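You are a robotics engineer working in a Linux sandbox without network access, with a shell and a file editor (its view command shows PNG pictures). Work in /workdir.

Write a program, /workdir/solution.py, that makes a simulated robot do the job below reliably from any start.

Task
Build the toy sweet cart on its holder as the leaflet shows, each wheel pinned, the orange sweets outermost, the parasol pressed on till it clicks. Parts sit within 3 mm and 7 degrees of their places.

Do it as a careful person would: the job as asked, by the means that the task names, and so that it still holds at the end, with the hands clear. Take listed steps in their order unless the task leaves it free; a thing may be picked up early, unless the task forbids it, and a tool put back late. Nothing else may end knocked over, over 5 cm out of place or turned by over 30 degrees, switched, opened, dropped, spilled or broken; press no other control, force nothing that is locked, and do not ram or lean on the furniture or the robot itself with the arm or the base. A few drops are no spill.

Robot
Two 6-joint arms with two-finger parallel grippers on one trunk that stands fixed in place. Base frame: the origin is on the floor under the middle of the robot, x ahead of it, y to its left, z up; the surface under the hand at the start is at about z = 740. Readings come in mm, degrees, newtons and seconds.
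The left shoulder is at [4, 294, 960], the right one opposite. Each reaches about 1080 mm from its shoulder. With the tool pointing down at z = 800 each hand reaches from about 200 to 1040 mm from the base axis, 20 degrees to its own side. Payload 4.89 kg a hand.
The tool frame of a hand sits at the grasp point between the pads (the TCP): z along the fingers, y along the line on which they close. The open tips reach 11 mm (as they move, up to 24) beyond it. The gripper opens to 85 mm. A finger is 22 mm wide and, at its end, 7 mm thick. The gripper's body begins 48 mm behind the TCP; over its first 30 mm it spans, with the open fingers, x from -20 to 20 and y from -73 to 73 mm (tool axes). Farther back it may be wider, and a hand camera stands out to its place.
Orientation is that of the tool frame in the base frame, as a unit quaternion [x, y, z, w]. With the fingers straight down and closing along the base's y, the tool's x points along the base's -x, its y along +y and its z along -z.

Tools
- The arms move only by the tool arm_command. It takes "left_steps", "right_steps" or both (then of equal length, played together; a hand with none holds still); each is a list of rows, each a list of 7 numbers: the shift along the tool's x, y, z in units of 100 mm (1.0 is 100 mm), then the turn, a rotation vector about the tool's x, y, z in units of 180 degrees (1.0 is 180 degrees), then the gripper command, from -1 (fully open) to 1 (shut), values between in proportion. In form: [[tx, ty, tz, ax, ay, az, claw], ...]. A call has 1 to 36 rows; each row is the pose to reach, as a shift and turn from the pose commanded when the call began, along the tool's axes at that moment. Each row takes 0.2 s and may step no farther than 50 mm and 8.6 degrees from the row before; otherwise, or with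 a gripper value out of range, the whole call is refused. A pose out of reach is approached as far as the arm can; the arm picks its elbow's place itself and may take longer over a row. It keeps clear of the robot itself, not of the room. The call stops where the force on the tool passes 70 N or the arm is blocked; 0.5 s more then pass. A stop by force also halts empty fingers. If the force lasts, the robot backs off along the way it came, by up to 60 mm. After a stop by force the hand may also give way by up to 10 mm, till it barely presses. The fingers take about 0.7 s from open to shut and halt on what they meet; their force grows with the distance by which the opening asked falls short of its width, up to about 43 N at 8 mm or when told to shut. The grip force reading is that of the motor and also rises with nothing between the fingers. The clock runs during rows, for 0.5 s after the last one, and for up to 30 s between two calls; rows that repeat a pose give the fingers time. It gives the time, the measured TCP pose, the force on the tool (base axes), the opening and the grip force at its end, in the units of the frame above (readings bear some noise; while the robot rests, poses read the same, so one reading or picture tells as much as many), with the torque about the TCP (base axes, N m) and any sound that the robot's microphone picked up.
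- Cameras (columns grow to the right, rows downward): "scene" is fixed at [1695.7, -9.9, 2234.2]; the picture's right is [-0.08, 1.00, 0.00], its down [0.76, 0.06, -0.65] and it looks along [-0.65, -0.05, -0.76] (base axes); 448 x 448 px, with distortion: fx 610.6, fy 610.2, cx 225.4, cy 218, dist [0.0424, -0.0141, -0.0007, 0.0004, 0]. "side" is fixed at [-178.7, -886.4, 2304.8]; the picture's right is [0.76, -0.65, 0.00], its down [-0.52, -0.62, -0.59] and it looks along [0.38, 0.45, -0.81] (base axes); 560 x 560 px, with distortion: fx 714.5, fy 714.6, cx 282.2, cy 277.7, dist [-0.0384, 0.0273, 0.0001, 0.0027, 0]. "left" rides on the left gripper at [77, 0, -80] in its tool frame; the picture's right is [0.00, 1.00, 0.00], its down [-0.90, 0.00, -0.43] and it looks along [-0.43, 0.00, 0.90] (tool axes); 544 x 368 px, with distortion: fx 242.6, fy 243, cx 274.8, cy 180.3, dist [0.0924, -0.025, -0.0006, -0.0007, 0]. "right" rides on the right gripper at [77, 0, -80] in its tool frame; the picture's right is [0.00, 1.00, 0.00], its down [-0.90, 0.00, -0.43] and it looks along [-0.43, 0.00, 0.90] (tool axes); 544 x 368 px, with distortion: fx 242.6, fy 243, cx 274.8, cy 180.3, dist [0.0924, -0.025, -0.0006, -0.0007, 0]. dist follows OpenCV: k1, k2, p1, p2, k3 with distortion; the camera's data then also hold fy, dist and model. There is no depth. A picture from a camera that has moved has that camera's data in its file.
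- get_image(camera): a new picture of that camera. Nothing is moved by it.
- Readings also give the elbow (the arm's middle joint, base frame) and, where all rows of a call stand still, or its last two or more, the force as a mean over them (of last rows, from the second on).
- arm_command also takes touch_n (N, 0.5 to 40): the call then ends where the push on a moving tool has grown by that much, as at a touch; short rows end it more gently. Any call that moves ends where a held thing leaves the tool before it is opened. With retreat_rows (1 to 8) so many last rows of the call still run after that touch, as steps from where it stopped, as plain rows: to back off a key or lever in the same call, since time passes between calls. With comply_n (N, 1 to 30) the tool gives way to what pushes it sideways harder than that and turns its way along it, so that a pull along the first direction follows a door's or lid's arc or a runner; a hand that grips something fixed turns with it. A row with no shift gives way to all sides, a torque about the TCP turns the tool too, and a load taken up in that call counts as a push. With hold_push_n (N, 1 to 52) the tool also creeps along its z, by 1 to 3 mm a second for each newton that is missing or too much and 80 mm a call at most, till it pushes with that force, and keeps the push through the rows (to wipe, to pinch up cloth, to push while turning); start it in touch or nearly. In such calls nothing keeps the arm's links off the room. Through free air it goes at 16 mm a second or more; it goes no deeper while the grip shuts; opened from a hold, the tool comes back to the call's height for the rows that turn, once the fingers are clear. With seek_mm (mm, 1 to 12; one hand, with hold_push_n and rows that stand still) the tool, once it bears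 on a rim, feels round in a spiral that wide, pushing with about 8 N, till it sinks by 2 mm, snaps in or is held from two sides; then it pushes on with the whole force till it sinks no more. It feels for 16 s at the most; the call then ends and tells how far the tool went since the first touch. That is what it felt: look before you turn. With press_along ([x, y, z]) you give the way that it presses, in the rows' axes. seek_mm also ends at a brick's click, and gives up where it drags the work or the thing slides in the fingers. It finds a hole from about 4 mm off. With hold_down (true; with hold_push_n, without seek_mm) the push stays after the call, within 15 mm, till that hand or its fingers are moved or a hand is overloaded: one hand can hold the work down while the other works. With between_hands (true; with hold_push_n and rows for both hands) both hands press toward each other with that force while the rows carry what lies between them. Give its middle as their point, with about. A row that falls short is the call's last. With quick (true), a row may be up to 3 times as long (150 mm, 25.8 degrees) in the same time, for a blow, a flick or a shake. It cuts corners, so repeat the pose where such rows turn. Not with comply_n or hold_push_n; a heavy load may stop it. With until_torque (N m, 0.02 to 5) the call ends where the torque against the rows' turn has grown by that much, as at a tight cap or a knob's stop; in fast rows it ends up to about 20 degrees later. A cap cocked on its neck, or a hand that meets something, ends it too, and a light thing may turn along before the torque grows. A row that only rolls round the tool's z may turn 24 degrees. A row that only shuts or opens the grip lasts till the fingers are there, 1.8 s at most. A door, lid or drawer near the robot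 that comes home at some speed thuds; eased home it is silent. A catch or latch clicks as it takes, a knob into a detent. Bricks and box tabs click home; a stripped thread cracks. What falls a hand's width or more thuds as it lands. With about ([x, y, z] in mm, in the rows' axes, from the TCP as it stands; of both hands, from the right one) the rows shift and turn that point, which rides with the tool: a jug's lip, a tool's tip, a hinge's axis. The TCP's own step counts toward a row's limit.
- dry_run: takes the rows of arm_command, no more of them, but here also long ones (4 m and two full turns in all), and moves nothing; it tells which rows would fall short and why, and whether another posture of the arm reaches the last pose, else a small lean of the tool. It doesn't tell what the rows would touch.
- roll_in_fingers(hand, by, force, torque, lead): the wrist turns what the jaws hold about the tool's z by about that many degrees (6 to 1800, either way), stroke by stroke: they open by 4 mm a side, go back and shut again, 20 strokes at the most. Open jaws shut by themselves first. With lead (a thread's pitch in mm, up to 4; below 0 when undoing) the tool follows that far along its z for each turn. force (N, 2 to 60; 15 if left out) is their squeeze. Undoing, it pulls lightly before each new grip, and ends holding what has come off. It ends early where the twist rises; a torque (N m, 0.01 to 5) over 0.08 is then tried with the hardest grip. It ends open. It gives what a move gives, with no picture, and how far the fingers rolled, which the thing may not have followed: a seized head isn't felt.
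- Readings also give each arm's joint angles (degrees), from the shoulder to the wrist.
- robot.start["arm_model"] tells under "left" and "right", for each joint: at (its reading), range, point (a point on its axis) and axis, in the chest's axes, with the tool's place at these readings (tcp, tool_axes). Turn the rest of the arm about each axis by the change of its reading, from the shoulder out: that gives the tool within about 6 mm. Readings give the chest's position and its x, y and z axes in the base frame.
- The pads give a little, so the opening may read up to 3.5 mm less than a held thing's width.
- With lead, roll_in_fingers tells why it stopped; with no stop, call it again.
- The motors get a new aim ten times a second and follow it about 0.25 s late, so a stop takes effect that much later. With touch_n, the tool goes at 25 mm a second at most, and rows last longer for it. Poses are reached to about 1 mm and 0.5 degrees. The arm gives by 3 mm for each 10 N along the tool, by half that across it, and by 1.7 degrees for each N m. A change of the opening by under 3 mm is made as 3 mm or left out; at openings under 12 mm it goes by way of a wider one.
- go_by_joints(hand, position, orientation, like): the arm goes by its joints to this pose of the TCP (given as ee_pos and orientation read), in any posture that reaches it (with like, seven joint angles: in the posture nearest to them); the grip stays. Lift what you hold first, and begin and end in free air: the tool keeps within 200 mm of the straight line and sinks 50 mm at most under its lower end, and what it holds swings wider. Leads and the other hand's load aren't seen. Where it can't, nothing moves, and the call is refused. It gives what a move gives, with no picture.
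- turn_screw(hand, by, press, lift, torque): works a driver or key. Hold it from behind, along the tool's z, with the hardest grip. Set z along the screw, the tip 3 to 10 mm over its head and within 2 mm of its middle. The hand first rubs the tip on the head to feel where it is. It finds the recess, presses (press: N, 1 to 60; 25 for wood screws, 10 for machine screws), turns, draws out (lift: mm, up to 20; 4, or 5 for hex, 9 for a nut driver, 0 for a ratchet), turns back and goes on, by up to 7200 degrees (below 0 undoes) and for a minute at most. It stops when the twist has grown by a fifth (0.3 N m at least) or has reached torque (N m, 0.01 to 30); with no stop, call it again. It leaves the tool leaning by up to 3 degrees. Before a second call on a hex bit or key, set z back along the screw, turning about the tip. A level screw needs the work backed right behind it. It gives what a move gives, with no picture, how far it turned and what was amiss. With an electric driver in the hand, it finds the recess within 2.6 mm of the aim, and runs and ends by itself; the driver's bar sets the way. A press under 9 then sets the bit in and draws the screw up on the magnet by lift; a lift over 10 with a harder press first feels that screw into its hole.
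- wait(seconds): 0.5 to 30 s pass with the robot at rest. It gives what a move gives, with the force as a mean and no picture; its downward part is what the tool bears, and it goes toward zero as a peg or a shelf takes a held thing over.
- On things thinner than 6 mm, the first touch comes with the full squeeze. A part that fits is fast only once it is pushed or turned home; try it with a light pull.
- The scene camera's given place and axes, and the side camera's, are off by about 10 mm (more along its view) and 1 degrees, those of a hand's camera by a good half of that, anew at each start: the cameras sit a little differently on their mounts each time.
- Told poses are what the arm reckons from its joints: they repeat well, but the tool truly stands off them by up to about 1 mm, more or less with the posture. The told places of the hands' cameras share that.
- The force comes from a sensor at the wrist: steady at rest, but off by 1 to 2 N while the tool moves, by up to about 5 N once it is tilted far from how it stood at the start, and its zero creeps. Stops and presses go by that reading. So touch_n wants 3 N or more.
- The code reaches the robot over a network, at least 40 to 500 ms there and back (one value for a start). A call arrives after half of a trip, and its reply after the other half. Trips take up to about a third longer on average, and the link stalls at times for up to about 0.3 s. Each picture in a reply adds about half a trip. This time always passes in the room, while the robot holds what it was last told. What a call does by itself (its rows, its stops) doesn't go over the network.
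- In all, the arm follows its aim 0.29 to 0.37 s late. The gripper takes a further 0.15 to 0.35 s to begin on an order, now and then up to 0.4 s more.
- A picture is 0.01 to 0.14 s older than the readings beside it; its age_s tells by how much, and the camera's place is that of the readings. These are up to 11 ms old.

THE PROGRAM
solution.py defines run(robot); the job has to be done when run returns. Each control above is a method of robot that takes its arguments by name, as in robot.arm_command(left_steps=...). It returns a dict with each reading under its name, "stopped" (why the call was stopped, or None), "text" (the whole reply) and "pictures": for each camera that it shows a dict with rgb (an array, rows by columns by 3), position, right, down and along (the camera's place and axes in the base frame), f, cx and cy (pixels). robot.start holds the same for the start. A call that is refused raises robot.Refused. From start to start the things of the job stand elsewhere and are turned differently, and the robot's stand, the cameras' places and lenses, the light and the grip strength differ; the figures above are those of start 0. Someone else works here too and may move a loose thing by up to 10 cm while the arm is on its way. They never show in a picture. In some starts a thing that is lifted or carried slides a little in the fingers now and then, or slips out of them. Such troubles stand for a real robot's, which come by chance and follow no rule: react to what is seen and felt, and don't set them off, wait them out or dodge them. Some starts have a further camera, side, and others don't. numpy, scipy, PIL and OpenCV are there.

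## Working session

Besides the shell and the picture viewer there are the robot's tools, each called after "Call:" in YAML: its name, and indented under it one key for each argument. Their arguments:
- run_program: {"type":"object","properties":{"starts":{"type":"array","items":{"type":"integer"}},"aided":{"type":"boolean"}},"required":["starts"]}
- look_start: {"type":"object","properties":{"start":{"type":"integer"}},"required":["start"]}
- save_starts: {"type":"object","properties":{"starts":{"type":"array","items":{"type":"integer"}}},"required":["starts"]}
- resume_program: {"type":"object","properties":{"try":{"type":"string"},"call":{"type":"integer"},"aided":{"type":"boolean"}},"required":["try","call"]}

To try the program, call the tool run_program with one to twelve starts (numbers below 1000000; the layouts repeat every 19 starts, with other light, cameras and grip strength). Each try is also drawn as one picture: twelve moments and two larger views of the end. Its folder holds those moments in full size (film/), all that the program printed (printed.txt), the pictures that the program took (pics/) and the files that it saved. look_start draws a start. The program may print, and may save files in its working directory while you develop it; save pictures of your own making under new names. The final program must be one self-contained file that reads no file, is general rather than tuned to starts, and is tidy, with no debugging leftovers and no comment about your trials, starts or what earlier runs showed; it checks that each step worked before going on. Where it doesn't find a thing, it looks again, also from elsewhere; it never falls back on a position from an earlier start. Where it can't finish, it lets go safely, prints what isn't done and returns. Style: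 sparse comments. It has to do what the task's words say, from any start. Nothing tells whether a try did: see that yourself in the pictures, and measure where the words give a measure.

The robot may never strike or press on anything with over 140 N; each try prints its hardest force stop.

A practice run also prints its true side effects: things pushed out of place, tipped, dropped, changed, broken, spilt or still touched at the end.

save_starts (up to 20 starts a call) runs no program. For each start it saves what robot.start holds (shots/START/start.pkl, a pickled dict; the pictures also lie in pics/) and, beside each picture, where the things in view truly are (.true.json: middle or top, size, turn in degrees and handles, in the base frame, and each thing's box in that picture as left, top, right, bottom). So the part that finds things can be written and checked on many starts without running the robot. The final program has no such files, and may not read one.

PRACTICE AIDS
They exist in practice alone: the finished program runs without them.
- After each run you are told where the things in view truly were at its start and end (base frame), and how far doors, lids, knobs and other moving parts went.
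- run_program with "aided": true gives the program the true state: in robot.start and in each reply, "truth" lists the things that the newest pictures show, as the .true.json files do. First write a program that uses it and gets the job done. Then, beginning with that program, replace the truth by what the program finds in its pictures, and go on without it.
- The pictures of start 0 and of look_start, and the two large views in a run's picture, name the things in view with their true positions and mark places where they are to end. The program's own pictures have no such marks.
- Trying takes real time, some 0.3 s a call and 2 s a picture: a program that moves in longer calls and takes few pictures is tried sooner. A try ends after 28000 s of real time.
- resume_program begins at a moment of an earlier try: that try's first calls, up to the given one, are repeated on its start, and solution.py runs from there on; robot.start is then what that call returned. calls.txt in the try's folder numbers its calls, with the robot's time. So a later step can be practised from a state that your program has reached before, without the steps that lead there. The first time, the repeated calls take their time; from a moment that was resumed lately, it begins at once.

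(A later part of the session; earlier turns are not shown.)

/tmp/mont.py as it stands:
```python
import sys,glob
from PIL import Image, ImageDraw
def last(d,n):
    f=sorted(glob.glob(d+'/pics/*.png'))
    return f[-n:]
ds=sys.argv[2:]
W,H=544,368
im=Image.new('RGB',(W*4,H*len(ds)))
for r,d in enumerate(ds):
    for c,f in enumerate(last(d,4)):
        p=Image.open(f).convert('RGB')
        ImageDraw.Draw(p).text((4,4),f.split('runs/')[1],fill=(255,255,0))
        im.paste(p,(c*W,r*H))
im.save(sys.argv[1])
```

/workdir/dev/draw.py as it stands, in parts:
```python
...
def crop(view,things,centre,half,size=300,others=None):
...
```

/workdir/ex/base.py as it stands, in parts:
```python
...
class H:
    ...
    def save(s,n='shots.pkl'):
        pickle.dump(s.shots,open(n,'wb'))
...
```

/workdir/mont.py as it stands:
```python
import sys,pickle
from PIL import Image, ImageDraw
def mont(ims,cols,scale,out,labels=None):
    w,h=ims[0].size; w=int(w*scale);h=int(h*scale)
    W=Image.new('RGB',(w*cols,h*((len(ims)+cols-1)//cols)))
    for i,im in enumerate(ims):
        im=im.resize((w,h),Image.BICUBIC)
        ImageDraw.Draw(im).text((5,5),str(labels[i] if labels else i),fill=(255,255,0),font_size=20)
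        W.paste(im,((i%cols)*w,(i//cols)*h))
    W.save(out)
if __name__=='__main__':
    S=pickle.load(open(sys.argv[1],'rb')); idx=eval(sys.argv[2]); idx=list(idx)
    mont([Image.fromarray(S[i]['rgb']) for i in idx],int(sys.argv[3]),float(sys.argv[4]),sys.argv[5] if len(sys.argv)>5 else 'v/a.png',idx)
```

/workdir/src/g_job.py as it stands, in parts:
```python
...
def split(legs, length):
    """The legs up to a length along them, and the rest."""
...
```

View /tmp/m74.png

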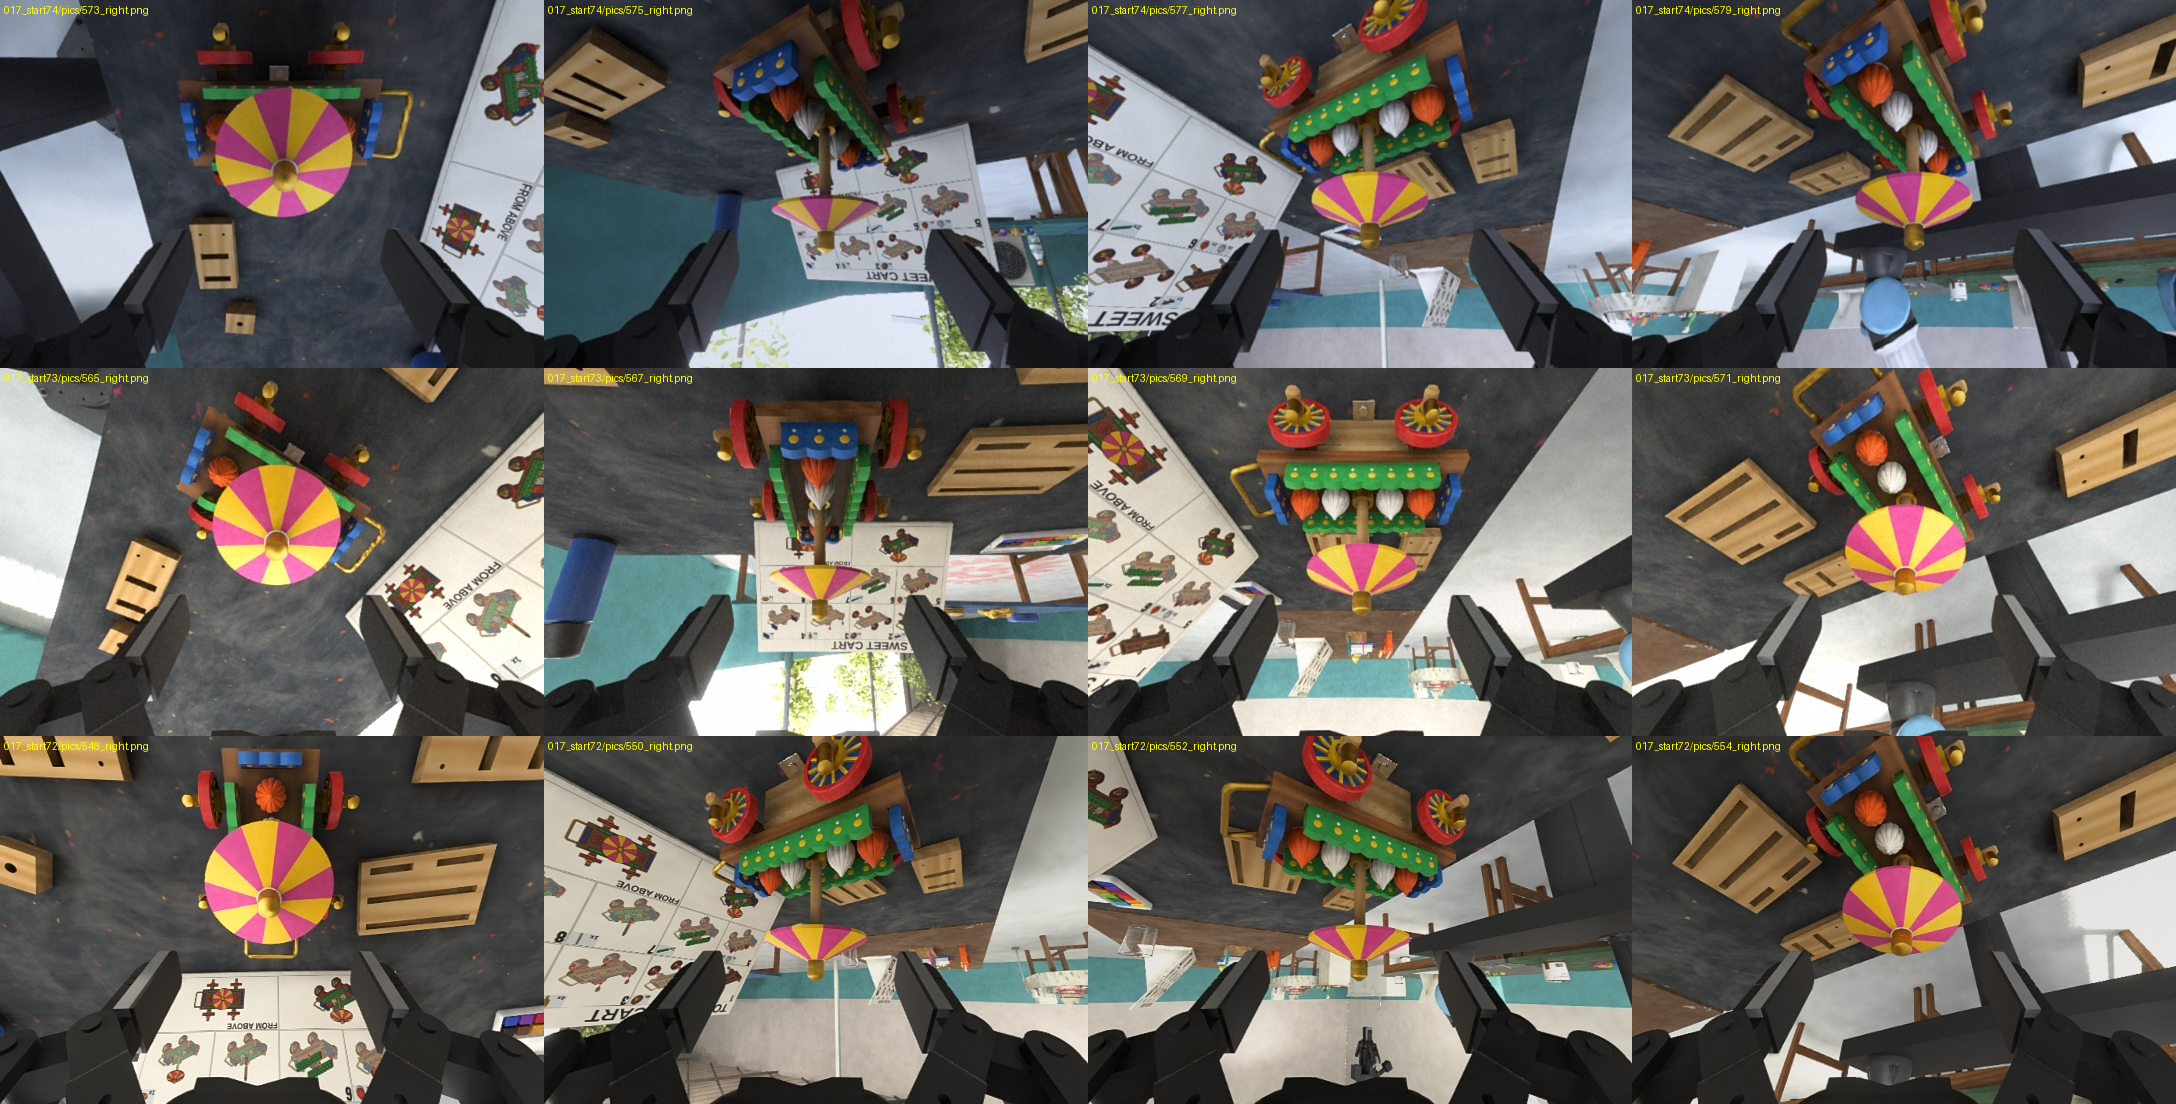

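```bash
cd /workdir; cat runs/017_start74/pics/579_right.json; cat > /tmp/crop74.py <<'E'
import glob,json,numpy as np
from PIL import Image, ImageDraw
P=np.array([517,115,808.])
out=[]
for f in sorted(glob.glob('runs/017_start74/pics/*.png'))[-60:]:
    j=json.load(open(f[:-4]+'.json'))
    d=P-np.array(j['position']); z=d@np.array(j['along'])
    if z<=0: continue
    u=j['cx']+j['f']*(d@np.array(j['right']))/z; v=j['cy']+j['f']*(d@np.array(j['down']))/z
    im=Image.open(f).convert('RGB')
    if 10<u<im.width-10 and 10<v<im.height-10:
        r=int(40*j['f']/z)
        c=im.crop((int(u-r),int(v-r),int(u+r),int(v+r))).resize((220,220),Image.BICUBIC)
        dr=ImageDraw.Draw(c); dr.text((2,2),f.split('/')[-1],fill=(255,255,0)); dr.ellipse((85,85,135,135),outline=(0,255,255))
        out.append(c)
out=out[-18:]
m=Image.new('RGB',(220*6,220*3))
for i,c in enumerate(out): m.paste(c,(220*(i%6),220*(i//6)))
m.save('/tmp/c74.png')
E
python3 /tmp/crop74.py
python3 /tmp/mont.py /tmp/ma.png runs/017_start63 runs/017_start64 runs/017_start65
python3 /tmp/mont.py /tmp/mb.png runs/017_start66 runs/017_start67 runs/017_start68
python3 /tmp/mont.py /tmp/mc.png runs/017_start69 runs/017_start70 runs/017_start71
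```

```text
{"position": [748.8, -68.9, 1009.6], "right": [-0.4992, -0.8665, -0.001], "down": [-0.4399, 0.2525, 0.8619], "along": [-0.7466, 0.4307, -0.5072], "f": 242.6, "cx": 274.8, "cy": 180.3, "fy": 243.0, "dist": [0.0924, -0.025, -0.0006, -0.0007, 0], "model": "radial", "age_s": 0.04}
```

View /tmp/c74.png

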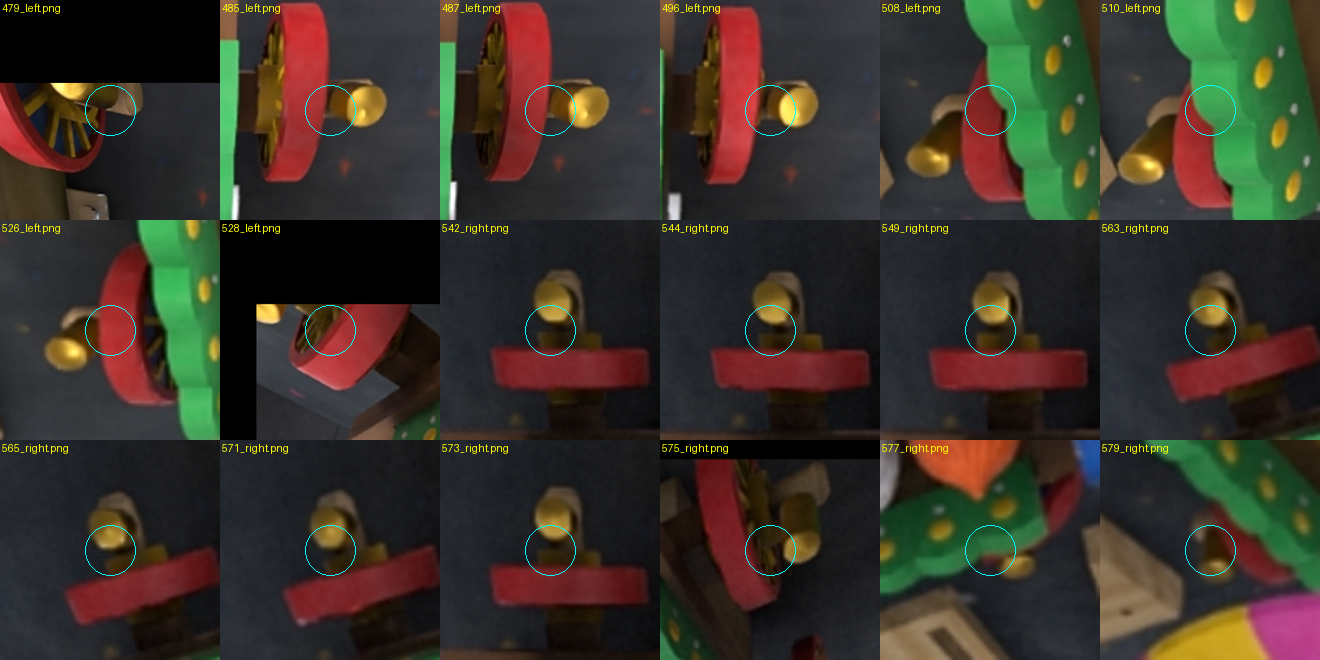

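View /tmp/ma.png

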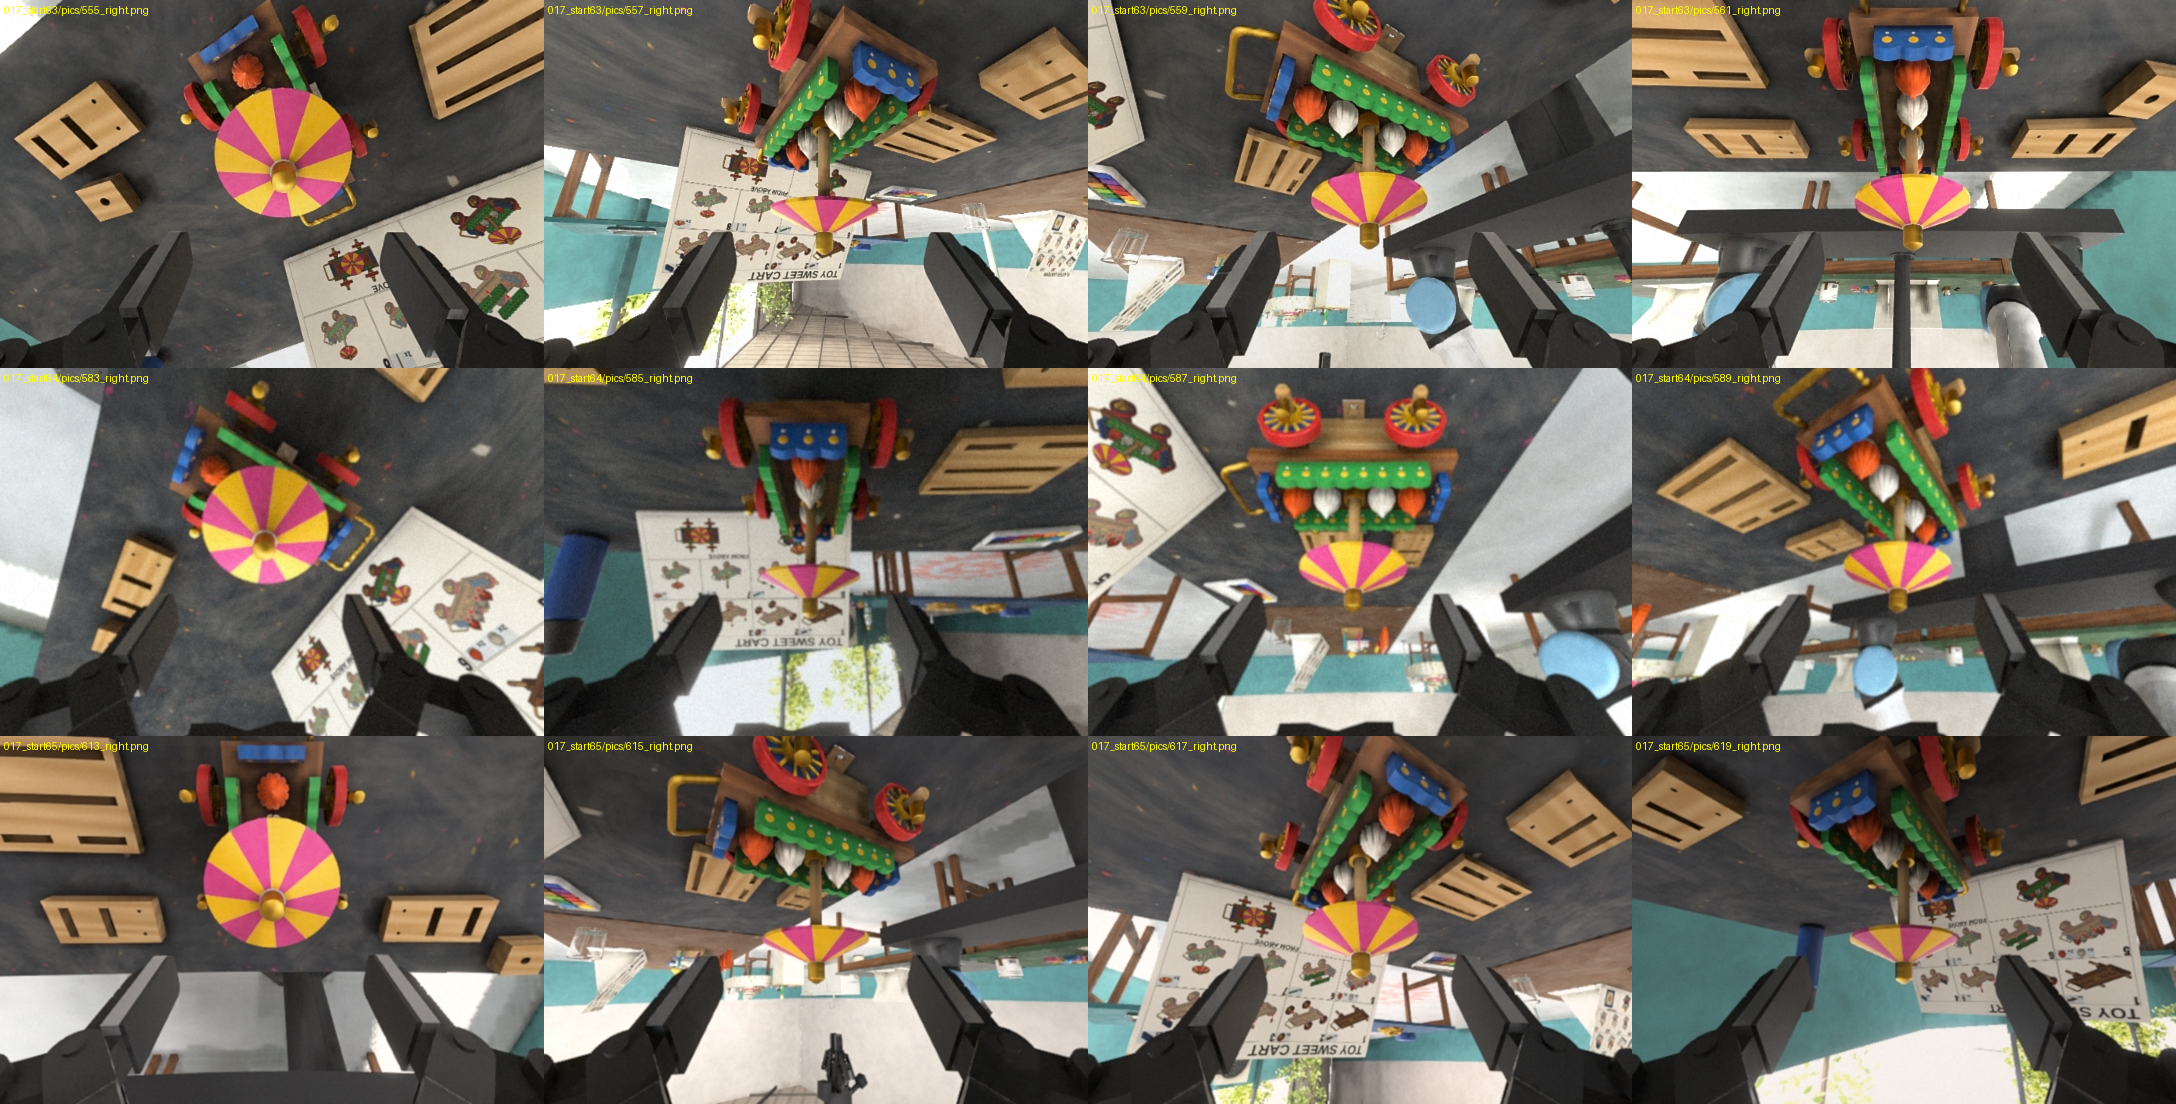

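View /tmp/mb.png

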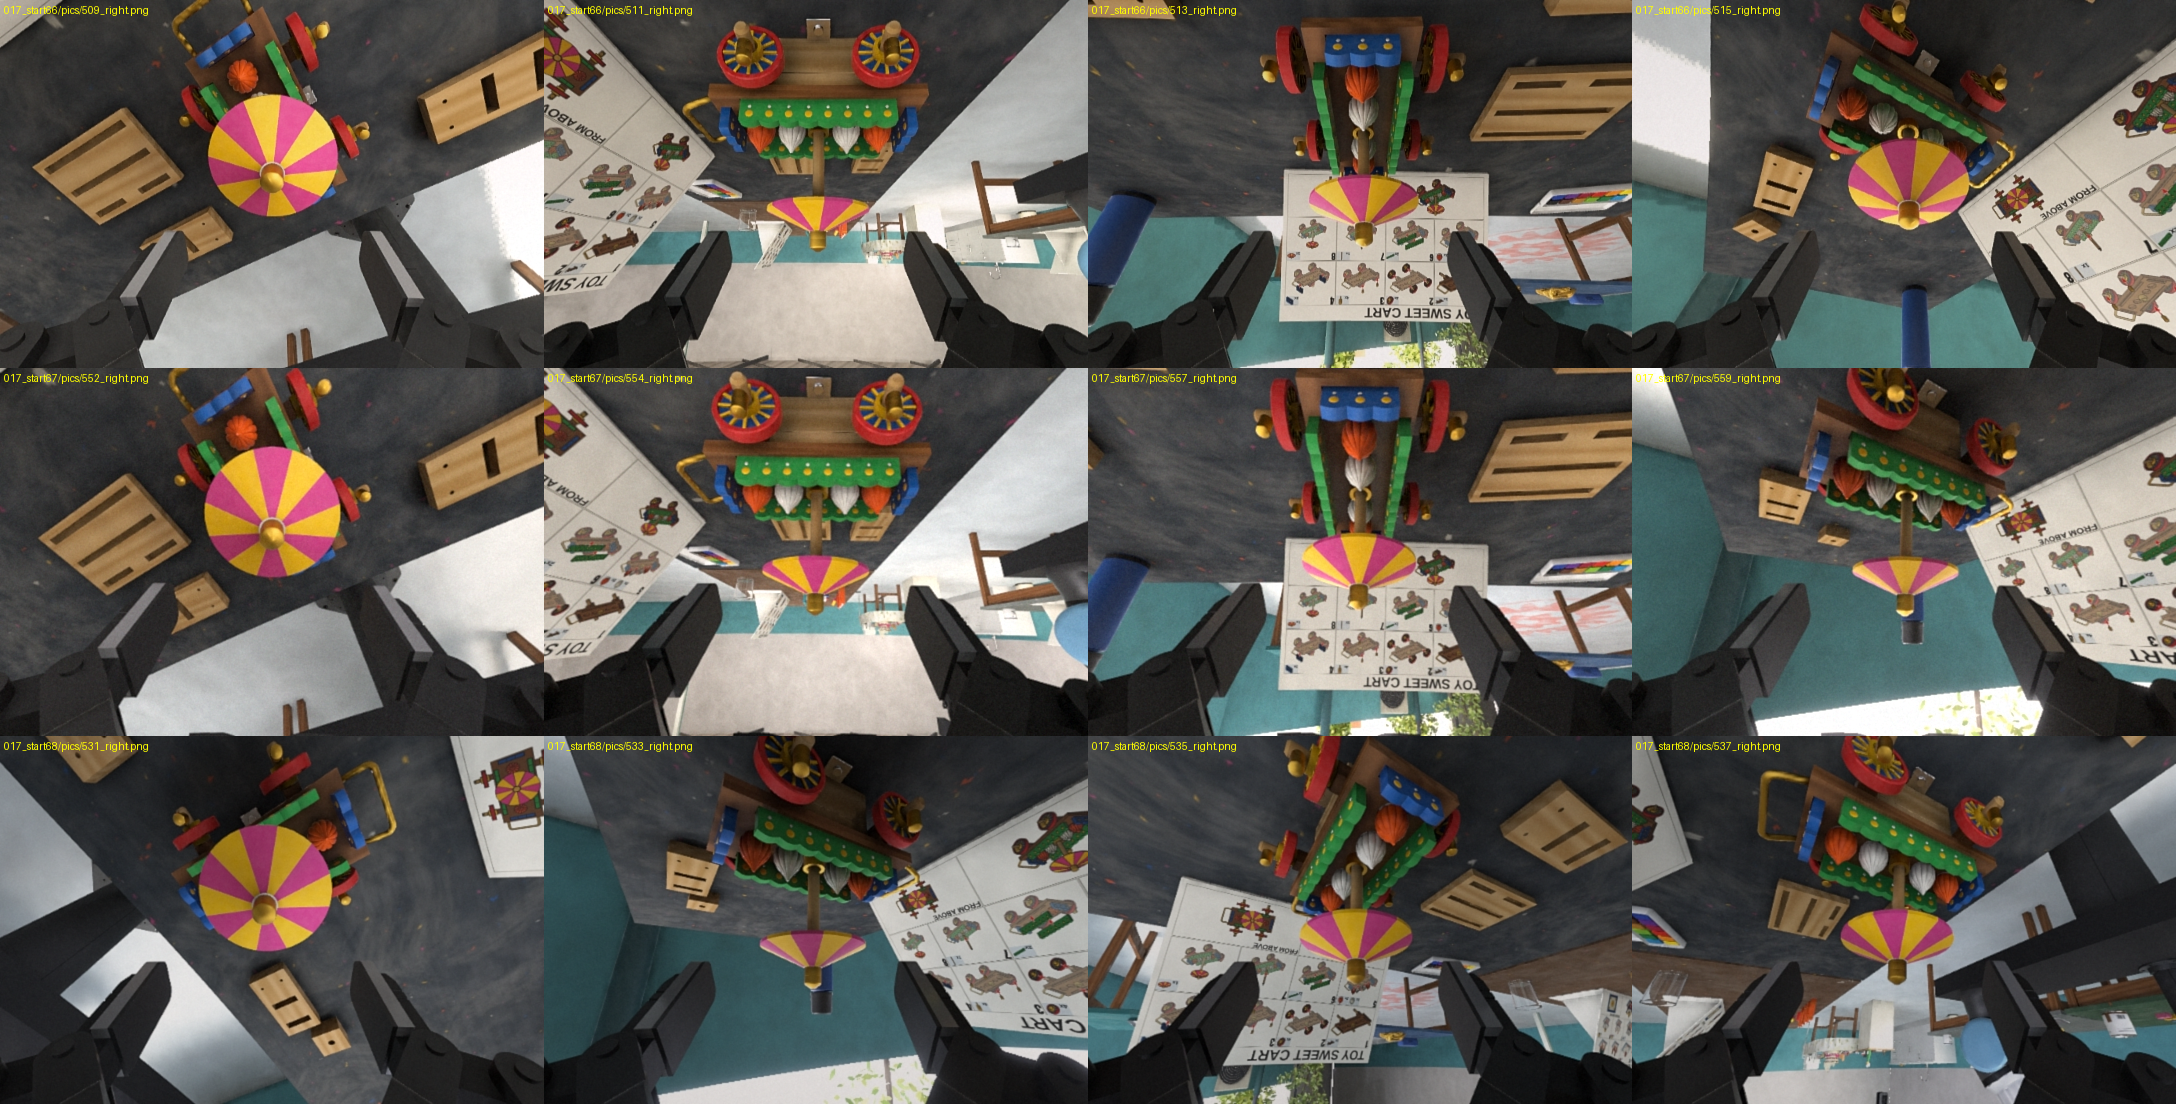

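View /tmp/mc.png

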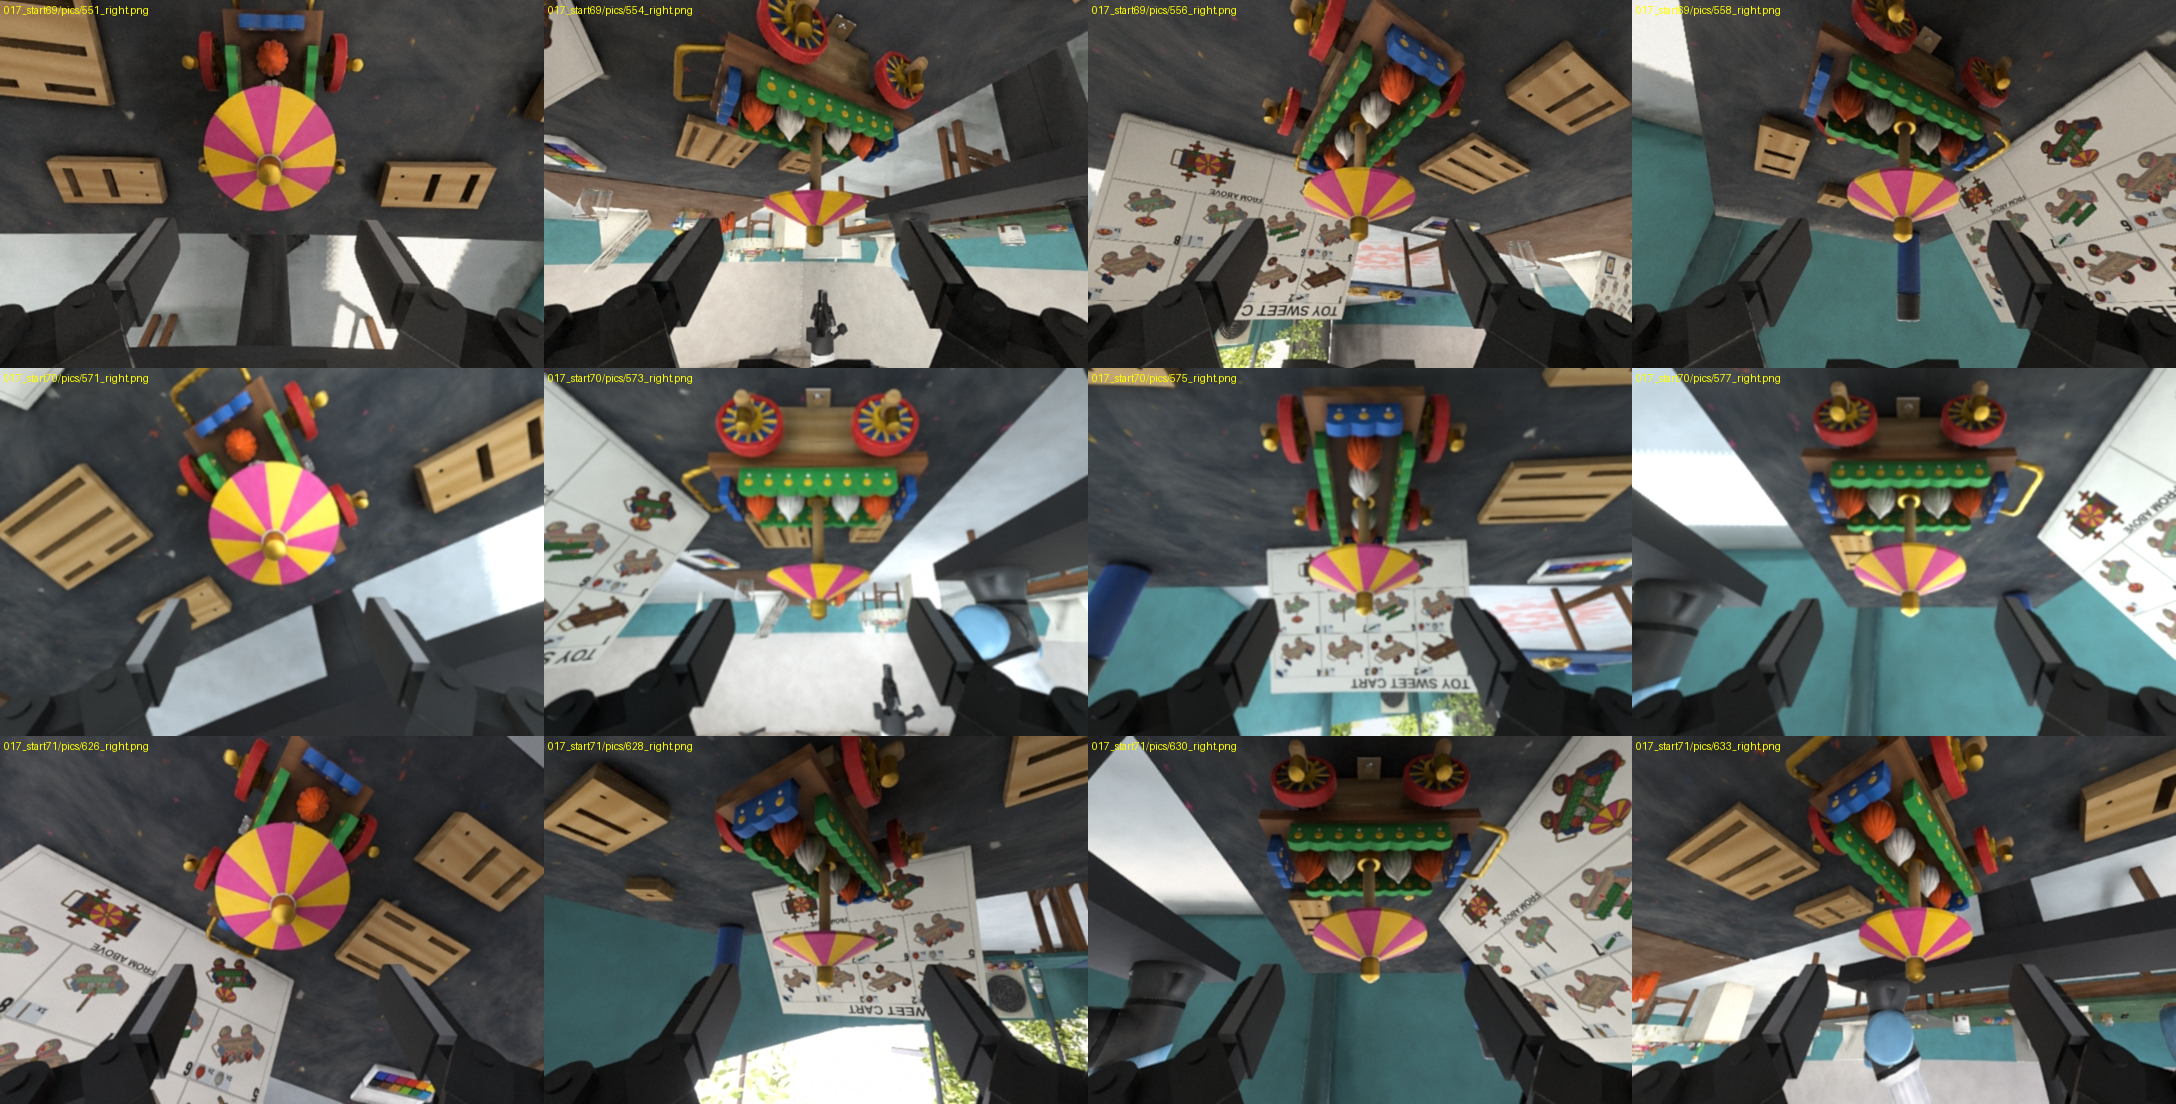

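Call:
run_program:
  starts: [75,76,77,78,79,80,81]

```text
start 75: the program ran to its end; ended at 958 s after 495 calls; force stops 0; side effects: none; picture: runs/018_start75/film.png
truly, at the start (base frame, mm): cart wheel middle [442.0, 156.0, 768.0], turned -176.0 degrees; brass linchpin middle [725.0, 21.0, 746.0], turned -112.0 degrees; cart wheel middle [598.0, 137.0, 768.0], turned -69.0 degrees; brass linchpin middle [434.0, -71.0, 746.0], turned -171.0 degrees; cart wheel middle [501.0, -383.0, 768.0], turned -93.0 degrees; brass linchpin middle [622.0, -217.0, 746.0], turned 43.0 degrees; cart wheel middle [598.0, -312.0, 768.0], turned -23.0 degrees; brass linchpin middle [675.0, 62.0, 746.0], turned -11.0 degrees; long cart board middle [704.0, 282.0, 765.0], turned -83.0 degrees; long cart board middle [811.0, 225.0, 756.0], turned -108.0 degrees; short cart board middle [531.0, 369.0, 756.0], turned -62.0 degrees; short cart board middle [517.0, 112.0, 756.0], turned -177.0 degrees; orange plaster sweet middle [559.0, -109.0, 761.0], turned -126.0 degrees; white plaster sweet middle [484.0, -56.0, 761.0], turned 22.0 degrees; white plaster sweet middle [716.0, -168.0, 761.0], turned 131.0 degrees; orange plaster sweet middle [482.0, 43.0, 761.0], turned -9.0 degrees
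truly, at the end (base frame, mm): cart wheel middle [683.0, 47.0, 794.0], turned -90.0 degrees; brass linchpin middle [684.0, 65.0, 803.0], turned -63.0 degrees; cart wheel middle [568.0, 47.0, 794.0], turned 90.0 degrees; brass linchpin middle [567.0, -105.0, 803.0], turned 177.0 degrees; cart wheel middle [683.0, -86.0, 794.0], turned 90.0 degrees; brass linchpin middle [683.0, -106.0, 803.0], turned 171.0 degrees; cart wheel middle [568.0, -86.0, 794.0], turned 90.0 degrees; brass linchpin middle [568.0, 66.0, 803.0], turned -12.0 degrees; long cart board middle [626.0, 17.0, 828.0], turned 180.0 degrees; long cart board middle [626.0, -58.0, 828.0], turned 0.0 degrees; short cart board middle [718.0, -20.0, 828.0], turned 90.0 degrees; short cart board middle [534.0, -19.0, 828.0], turned 90.0 degrees; orange plaster sweet middle [689.0, -19.0, 833.0], turned -93.0 degrees; white plaster sweet middle [596.0, -19.0, 833.0], turned -154.0 degrees; white plaster sweet middle [655.0, -20.0, 833.0], turned 151.0 degrees; orange plaster sweet middle [561.0, -20.0, 833.0], turned -41.0 degrees
The pin: it isn't in the fingers.

start 76: the program ran to its end; ended at 1165 s after 619 calls; force stops 0; side effects: none; picture: runs/018_start76/film.png
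truly, at the start (base frame, mm): cart wheel middle [452.0, 360.0, 768.0], turned 121.0 degrees; brass linchpin middle [767.0, 228.0, 746.0], turned 65.0 degrees; cart wheel middle [368.0, 234.0, 768.0], turned 7.0 degrees; brass linchpin middle [518.0, 24.0, 746.0], turned 143.0 degrees; cart wheel middle [719.0, -514.0, 768.0], turned 9.0 degrees; brass linchpin middle [476.0, -131.0, 746.0], turned -30.0 degrees; cart wheel middle [415.0, -452.0, 768.0], turned 146.0 degrees; brass linchpin middle [729.0, -166.0, 746.0], turned 59.0 degrees; long cart board middle [752.0, 97.0, 756.0], turned -106.0 degrees; long cart board middle [538.0, 137.0, 756.0], turned -77.0 degrees; short cart board middle [583.0, 33.0, 756.0], turned 171.0 degrees; short cart board middle [658.0, -94.0, 756.0], turned 170.0 degrees; orange plaster sweet middle [548.0, -200.0, 761.0], turned -9.0 degrees; white plaster sweet middle [485.0, -46.0, 761.0], turned -168.0 degrees; white plaster sweet middle [650.0, 54.0, 761.0], turned 141.0 degrees; orange plaster sweet middle [603.0, -354.0, 761.0], turned 5.0 degrees
truly, at the end (base frame, mm): cart wheel middle [517.0, -4.0, 794.0], turned -90.0 degrees; brass linchpin middle [634.0, 15.0, 803.0], turned -8.0 degrees; cart wheel middle [633.0, -4.0, 794.0], turned 90.0 degrees; brass linchpin middle [633.0, -155.0, 803.0], turned -179.0 degrees; cart wheel middle [633.0, -137.0, 794.0], turned 90.0 degrees; brass linchpin middle [517.0, 16.0, 803.0], turned 1.0 degrees; cart wheel middle [517.0, -136.0, 794.0], turned -90.0 degrees; brass linchpin middle [518.0, -155.0, 803.0], turned 179.0 degrees; long cart board middle [575.0, -34.0, 828.0], turned 0.0 degrees; long cart board middle [575.0, -108.0, 828.0], turned 0.0 degrees;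 short cart board middle [667.0, -70.0, 828.0], turned 89.0 degrees; short cart board middle [483.0, -70.0, 828.0], turned 90.0 degrees; orange plaster sweet middle [512.0, -69.0, 833.0], turned -169.0 degrees; white plaster sweet middle [545.0, -71.0, 833.0], turned -168.0 degrees; white plaster sweet middle [605.0, -70.0, 833.0], turned -39.0 degrees; orange plaster sweet middle [639.0, -70.0, 833.0], turned -9.0 degrees

start 77: the program ran to its end; ended at 1104 s after 568 calls; force stops 0; side effects: none; picture: runs/018_start77/film.png
truly, at the start (base frame, mm): cart wheel middle [608.0, 503.0, 768.0], turned 98.0 degrees; brass linchpin middle [680.0, 30.0, 746.0], turned -162.0 degrees; cart wheel middle [394.0, 298.0, 768.0], turned -166.0 degrees; brass linchpin middle [492.0, 56.0, 746.0], turned 153.0 degrees; cart wheel middle [382.0, -67.0, 768.0], turned -170.0 degrees; brass linchpin middle [553.0, -26.0, 746.0], turned -178.0 degrees; cart wheel middle [735.0, -254.0, 768.0], turned -164.0 degrees; brass linchpin middle [441.0, 49.0, 746.0], turned 34.0 degrees; long cart board middle [418.0, 145.0, 756.0], turned 123.0 degrees; long cart board middle [743.0, 286.0, 756.0], turned -88.0 degrees; short cart board middle [772.0, 407.0, 756.0], turned 119.0 degrees; short cart board middle [550.0, 234.0, 756.0], turned 34.0 degrees; orange plaster sweet middle [622.0, 180.0, 761.0], turned -16.0 degrees; white plaster sweet middle [499.0, -57.0, 761.0], turned -174.0 degrees; white plaster sweet middle [586.0, -88.0, 761.0], turned -102.0 degrees; orange plaster sweet middle [719.0, -79.0, 761.0], turned -15.0 degrees
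truly, at the end (base frame, mm): cart wheel middle [634.0, 147.0, 794.0], turned -90.0 degrees; brass linchpin middle [518.0, 166.0, 803.0], turned 3.0 degrees; cart wheel middle [518.0, 146.0, 794.0], turned -90.0 degrees; brass linchpin middle [518.0, -6.0, 803.0], turned 171.0 degrees; cart wheel middle [518.0, 14.0, 794.0], turned 90.0 degrees; brass linchpin middle [635.0, 165.0, 803.0], turned 123.0 degrees; cart wheel middle [634.0, 13.0, 794.0], turned -90.0 degrees; brass linchpin middle [634.0, -6.0, 803.0], turned 176.0 degrees; long cart board middle [577.0, 43.0, 828.0], turned -180.0 degrees; long cart board middle [576.0, 117.0, 828.0], turned 180.0 degrees; short cart board middle [669.0, 80.0, 828.0], turned 90.0 degrees; short cart board middle [485.0, 80.0, 828.0], turned 90.0 degrees; orange plaster sweet middle [512.0, 80.0, 833.0], turned 162.0 degrees; white plaster sweet middle [546.0, 80.0, 833.0], turned -71.0 degrees; white plaster sweet middle [606.0, 81.0, 833.0], turned 160.0 degrees; orange plaster sweet middle [640.0, 80.0, 833.0], turned -121.0 degrees
The pin: it isn't in the fingers.

start 78: the program ran to its end; ended at 960 s after 470 calls; force stops 0; side effects: none; picture: runs/018_start78/film.png
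truly, at the start (base frame, mm): cart wheel middle [461.0, 112.0, 768.0], turned -154.0 degrees; brass linchpin middle [521.0, 104.0, 746.0], turned 2.0 degrees; cart wheel middle [436.0, 368.0, 768.0], turned -13.0 degrees; brass linchpin middle [431.0, 281.0, 746.0], turned 136.0 degrees; cart wheel middle [452.0, -34.0, 768.0], turned 52.0 degrees; brass linchpin middle [519.0, -46.0, 746.0], turned -108.0 degrees; cart wheel middle [605.0, -256.0, 768.0], turned -45.0 degrees; brass linchpin middle [789.0, -160.0, 746.0], turned 23.0 degrees; long cart board middle [719.0, 319.0, 765.0], turned -89.0 degrees; long cart board middle [513.0, 517.0, 756.0], turned 125.0 degrees; short cart board middle [837.0, 246.0, 756.0], turned 109.0 degrees; short cart board middle [823.0, 306.0, 756.0], turned 6.0 degrees; orange plaster sweet middle [812.0, -3.0, 761.0], turned -61.0 degrees; white plaster sweet middle [743.0, 132.0, 761.0], turned -118.0 degrees; white plaster sweet middle [637.0, -59.0, 761.0], turned -59.0 degrees; orange plaster sweet middle [441.0, -148.0, 761.0], turned -36.0 degrees
truly, at the end (base frame, mm): cart wheel middle [567.0, 146.0, 794.0], turned -90.0 degrees; brass linchpin middle [684.0, 166.0, 803.0], turned -23.0 degrees; cart wheel middle [683.0, 147.0, 794.0], turned 90.0 degrees; brass linchpin middle [567.0, 166.0, 803.0], turned -1.0 degrees; cart wheel middle [568.0, 13.0, 794.0], turned 90.0 degrees; brass linchpin middle [568.0, -5.0, 803.0], turned -174.0 degrees; cart wheel middle [683.0, 14.0, 794.0], turned -90.0 degrees; brass linchpin middle [684.0, -5.0, 803.0], turned 171.0 degrees; long cart board middle [625.0, 117.0, 828.0], turned -180.0 degrees; long cart board middle [626.0, 43.0, 828.0], turned -180.0 degrees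; short cart board middle [718.0, 81.0, 828.0], turned 90.0 degrees; short cart board middle [534.0, 81.0, 828.0], turned -90.0 degrees; orange plaster sweet middle [690.0, 80.0, 833.0], turned -48.0 degrees; white plaster sweet middle [596.0, 80.0, 833.0], turned -157.0 degrees; white plaster sweet middle [655.0, 81.0, 833.0], turned 74.0 degrees; orange plaster sweet middle [562.0, 80.0, 833.0], turned 174.0 degrees

start 79: the program ran to its end; ended at 1059 s after 525 calls; force stops 0; side effects: none; picture: runs/018_start79/film.png
truly, at the start (base frame, mm): cart wheel middle [528.0, 251.0, 768.0], turned 35.0 degrees; brass linchpin middle [586.0, 237.0, 746.0], turned -109.0 degrees; cart wheel middle [664.0, 222.0, 768.0], turned 161.0 degrees; brass linchpin middle [649.0, 470.0, 746.0], turned -144.0 degrees; cart wheel middle [565.0, -20.0, 768.0], turned 13.0 degrees; brass linchpin middle [754.0, 170.0, 746.0], turned 80.0 degrees; cart wheel middle [572.0, 174.0, 768.0], turned -176.0 degrees; brass linchpin middle [763.0, -94.0, 746.0], turned -121.0 degrees; long cart board middle [816.0, 149.0, 756.0], turned -98.0 degrees; long cart board middle [900.0, 333.0, 756.0], turned 97.0 degrees; short cart board middle [536.0, 320.0, 756.0], turned 38.0 degrees; short cart board middle [753.0, 479.0, 756.0], turned 71.0 degrees; orange plaster sweet middle [728.0, -305.0, 761.0], turned -127.0 degrees; white plaster sweet middle [614.0, -350.0, 761.0], turned 124.0 degrees; white plaster sweet middle [549.0, 52.0, 761.0], turned 92.0 degrees; orange plaster sweet middle [920.0, 90.0, 761.0], turned 121.0 degrees
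truly, at the end (base frame, mm): cart wheel middle [784.0, 145.0, 794.0], turned 90.0 degrees; brass linchpin middle [668.0, -6.0, 803.0], turned -167.0 degrees; cart wheel middle [784.0, 12.0, 794.0], turned -90.0 degrees; brass linchpin middle [668.0, 165.0, 803.0], turned -3.0 degrees; cart wheel middle [668.0, 13.0, 794.0], turned 90.0 degrees; brass linchpin middle [784.0, 164.0, 803.0], turned 157.0 degrees; cart wheel middle [668.0, 145.0, 794.0], turned 90.0 degrees; brass linchpin middle [784.0, -6.0, 803.0], turned 169.0 degrees; long cart board middle [727.0, 116.0, 828.0], turned 180.0 degrees; long cart board middle [726.0, 42.0, 828.0], turned 180.0 degrees; short cart board middle [634.0, 79.0, 828.0], turned 90.0 degrees; short cart board middle [818.0, 79.0, 828.0], turned 90.0 degrees; orange plaster sweet middle [662.0, 79.0, 833.0], turned -98.0 degrees; white plaster sweet middle [756.0, 79.0, 833.0], turned -93.0 degrees; white plaster sweet middle [697.0, 79.0, 833.0], turned -180.0 degrees; orange plaster sweet middle [790.0, 78.0, 833.0], turned -146.0 degrees
The long board: it slipped out.

start 80: the program ran to its end; ended at 999 s after 498 calls; force stops 0; side effects: none; picture: runs/018_start80/film.png
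truly, at the start (base frame, mm): cart wheel middle [551.0, 171.0, 751.0], turned 102.0 degrees; brass linchpin middle [568.0, 288.0, 746.0], turned -179.0 degrees; cart wheel middle [474.0, -9.0, 768.0], turned 48.0 degrees; brass linchpin middle [574.0, -154.0, 746.0], turned -102.0 degrees; cart wheel middle [433.0, -307.0, 768.0], turned -169.0 degrees; brass linchpin middle [586.0, -408.0, 746.0], turned 8.0 degrees; cart wheel middle [645.0, -253.0, 768.0], turned 52.0 degrees; brass linchpin middle [476.0, -205.0, 746.0], turned 95.0 degrees; long cart board middle [628.0, 37.0, 756.0], turned -49.0 degrees; long cart board middle [677.0, 370.0, 756.0], turned 31.0 degrees; short cart board middle [854.0, 177.0, 756.0], turned -27.0 degrees; short cart board middle [809.0, 40.0, 756.0], turned 177.0 degrees; orange plaster sweet middle [766.0, -244.0, 761.0], turned 24.0 degrees; white plaster sweet middle [699.0, -322.0, 761.0], turned 144.0 degrees; white plaster sweet middle [805.0, -62.0, 761.0], turned 24.0 degrees; orange plaster sweet middle [495.0, -101.0, 761.0], turned 89.0 degrees
truly, at the end (base frame, mm): cart wheel middle [682.0, -4.0, 794.0], turned 90.0 degrees; brass linchpin middle [566.0, 15.0, 803.0], turned 0.0 degrees; cart wheel middle [566.0, -4.0, 794.0], turned -90.0 degrees; brass linchpin middle [682.0, 15.0, 803.0], turned 11.0 degrees; cart wheel middle [566.0, -137.0, 794.0], turned 90.0 degrees; brass linchpin middle [682.0, -156.0, 803.0], turned 16.0 degrees; cart wheel middle [682.0, -137.0, 794.0], turned -90.0 degrees; brass linchpin middle [566.0, -156.0, 803.0], turned 179.0 degrees; long cart board middle [624.0, -108.0, 828.0], turned 0.0 degrees; long cart board middle [623.0, -34.0, 828.0], turned 0.0 degrees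; short cart board middle [532.0, -71.0, 828.0], turned -90.0 degrees; short cart board middle [716.0, -71.0, 828.0], turned 90.0 degrees; orange plaster sweet middle [688.0, -71.0, 833.0], turned -5.0 degrees; white plaster sweet middle [594.0, -71.0, 833.0], turned -93.0 degrees; white plaster sweet middle [655.0, -71.0, 833.0], turned -173.0 degrees; orange plaster sweet middle [560.0, -71.0, 833.0], turned 95.0 degrees
The pin: it isn't in the fingers.
The pin: it isn't in the fingers.

start 81: the program ran to its end; ended at 1035 s after 559 calls; force stops 0; side effects: none; picture: runs/018_start81/film.png
truly, at the start (base frame, mm): cart wheel middle [499.0, 72.0, 768.0], turned -17.0 degrees; brass linchpin middle [772.0, -94.0, 746.0], turned 75.0 degrees; cart wheel middle [379.0, -121.0, 768.0], turned 30.0 degrees; brass linchpin middle [428.0, 355.0, 746.0], turned -170.0 degrees; cart wheel middle [570.0, -239.0, 768.0], turned -15.0 degrees; brass linchpin middle [502.0, -199.0, 746.0], turned 148.0 degrees; cart wheel middle [396.0, -430.0, 768.0], turned 39.0 degrees; brass linchpin middle [613.0, -287.0, 746.0], turned 173.0 degrees; long cart board middle [629.0, 25.0, 756.0], turned 22.0 degrees; long cart board middle [537.0, 214.0, 756.0], turned -75.0 degrees; short cart board middle [402.0, -4.0, 756.0], turned -162.0 degrees; short cart board middle [717.0, -142.0, 756.0], turned -147.0 degrees; orange plaster sweet middle [466.0, -100.0, 761.0], turned 16.0 degrees; white plaster sweet middle [589.0, -171.0, 761.0], turned -113.0 degrees; white plaster sweet middle [739.0, -213.0, 761.0], turned 78.0 degrees; orange plaster sweet middle [700.0, -75.0, 761.0], turned 159.0 degrees
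truly, at the end (base frame, mm): cart wheel middle [633.0, -3.0, 794.0], turned -90.0 degrees; brass linchpin middle [633.0, 16.0, 803.0], turned -9.0 degrees; cart wheel middle [517.0, -4.0, 794.0], turned 90.0 degrees; brass linchpin middle [517.0, 15.0, 803.0], turned -9.0 degrees; cart wheel middle [517.0, -138.0, 794.0], turned 90.0 degrees; brass linchpin middle [518.0, -156.0, 803.0], turned 175.0 degrees; cart wheel middle [633.0, -137.0, 794.0], turned -91.0 degrees; brass linchpin middle [633.0, -156.0, 803.0], turned 171.0 degrees; long cart board middle [576.0, -33.0, 828.0], turned 179.0 degrees; long cart board middle [576.0, -108.0, 828.0], turned 0.0 degrees; short cart board middle [483.0, -71.0, 828.0], turned -90.0 degrees; short cart board middle [667.0, -71.0, 828.0], turned 90.0 degrees; orange plaster sweet middle [511.0, -71.0, 833.0], turned -158.0 degrees; white plaster sweet middle [546.0, -71.0, 833.0], turned -3.0 degrees; white plaster sweet middle [605.0, -71.0, 833.0], turned -59.0 degrees; orange plaster sweet middle [639.0, -70.0, 833.0], turned 161.0 degrees
The pin: the robot is in its own way.
```

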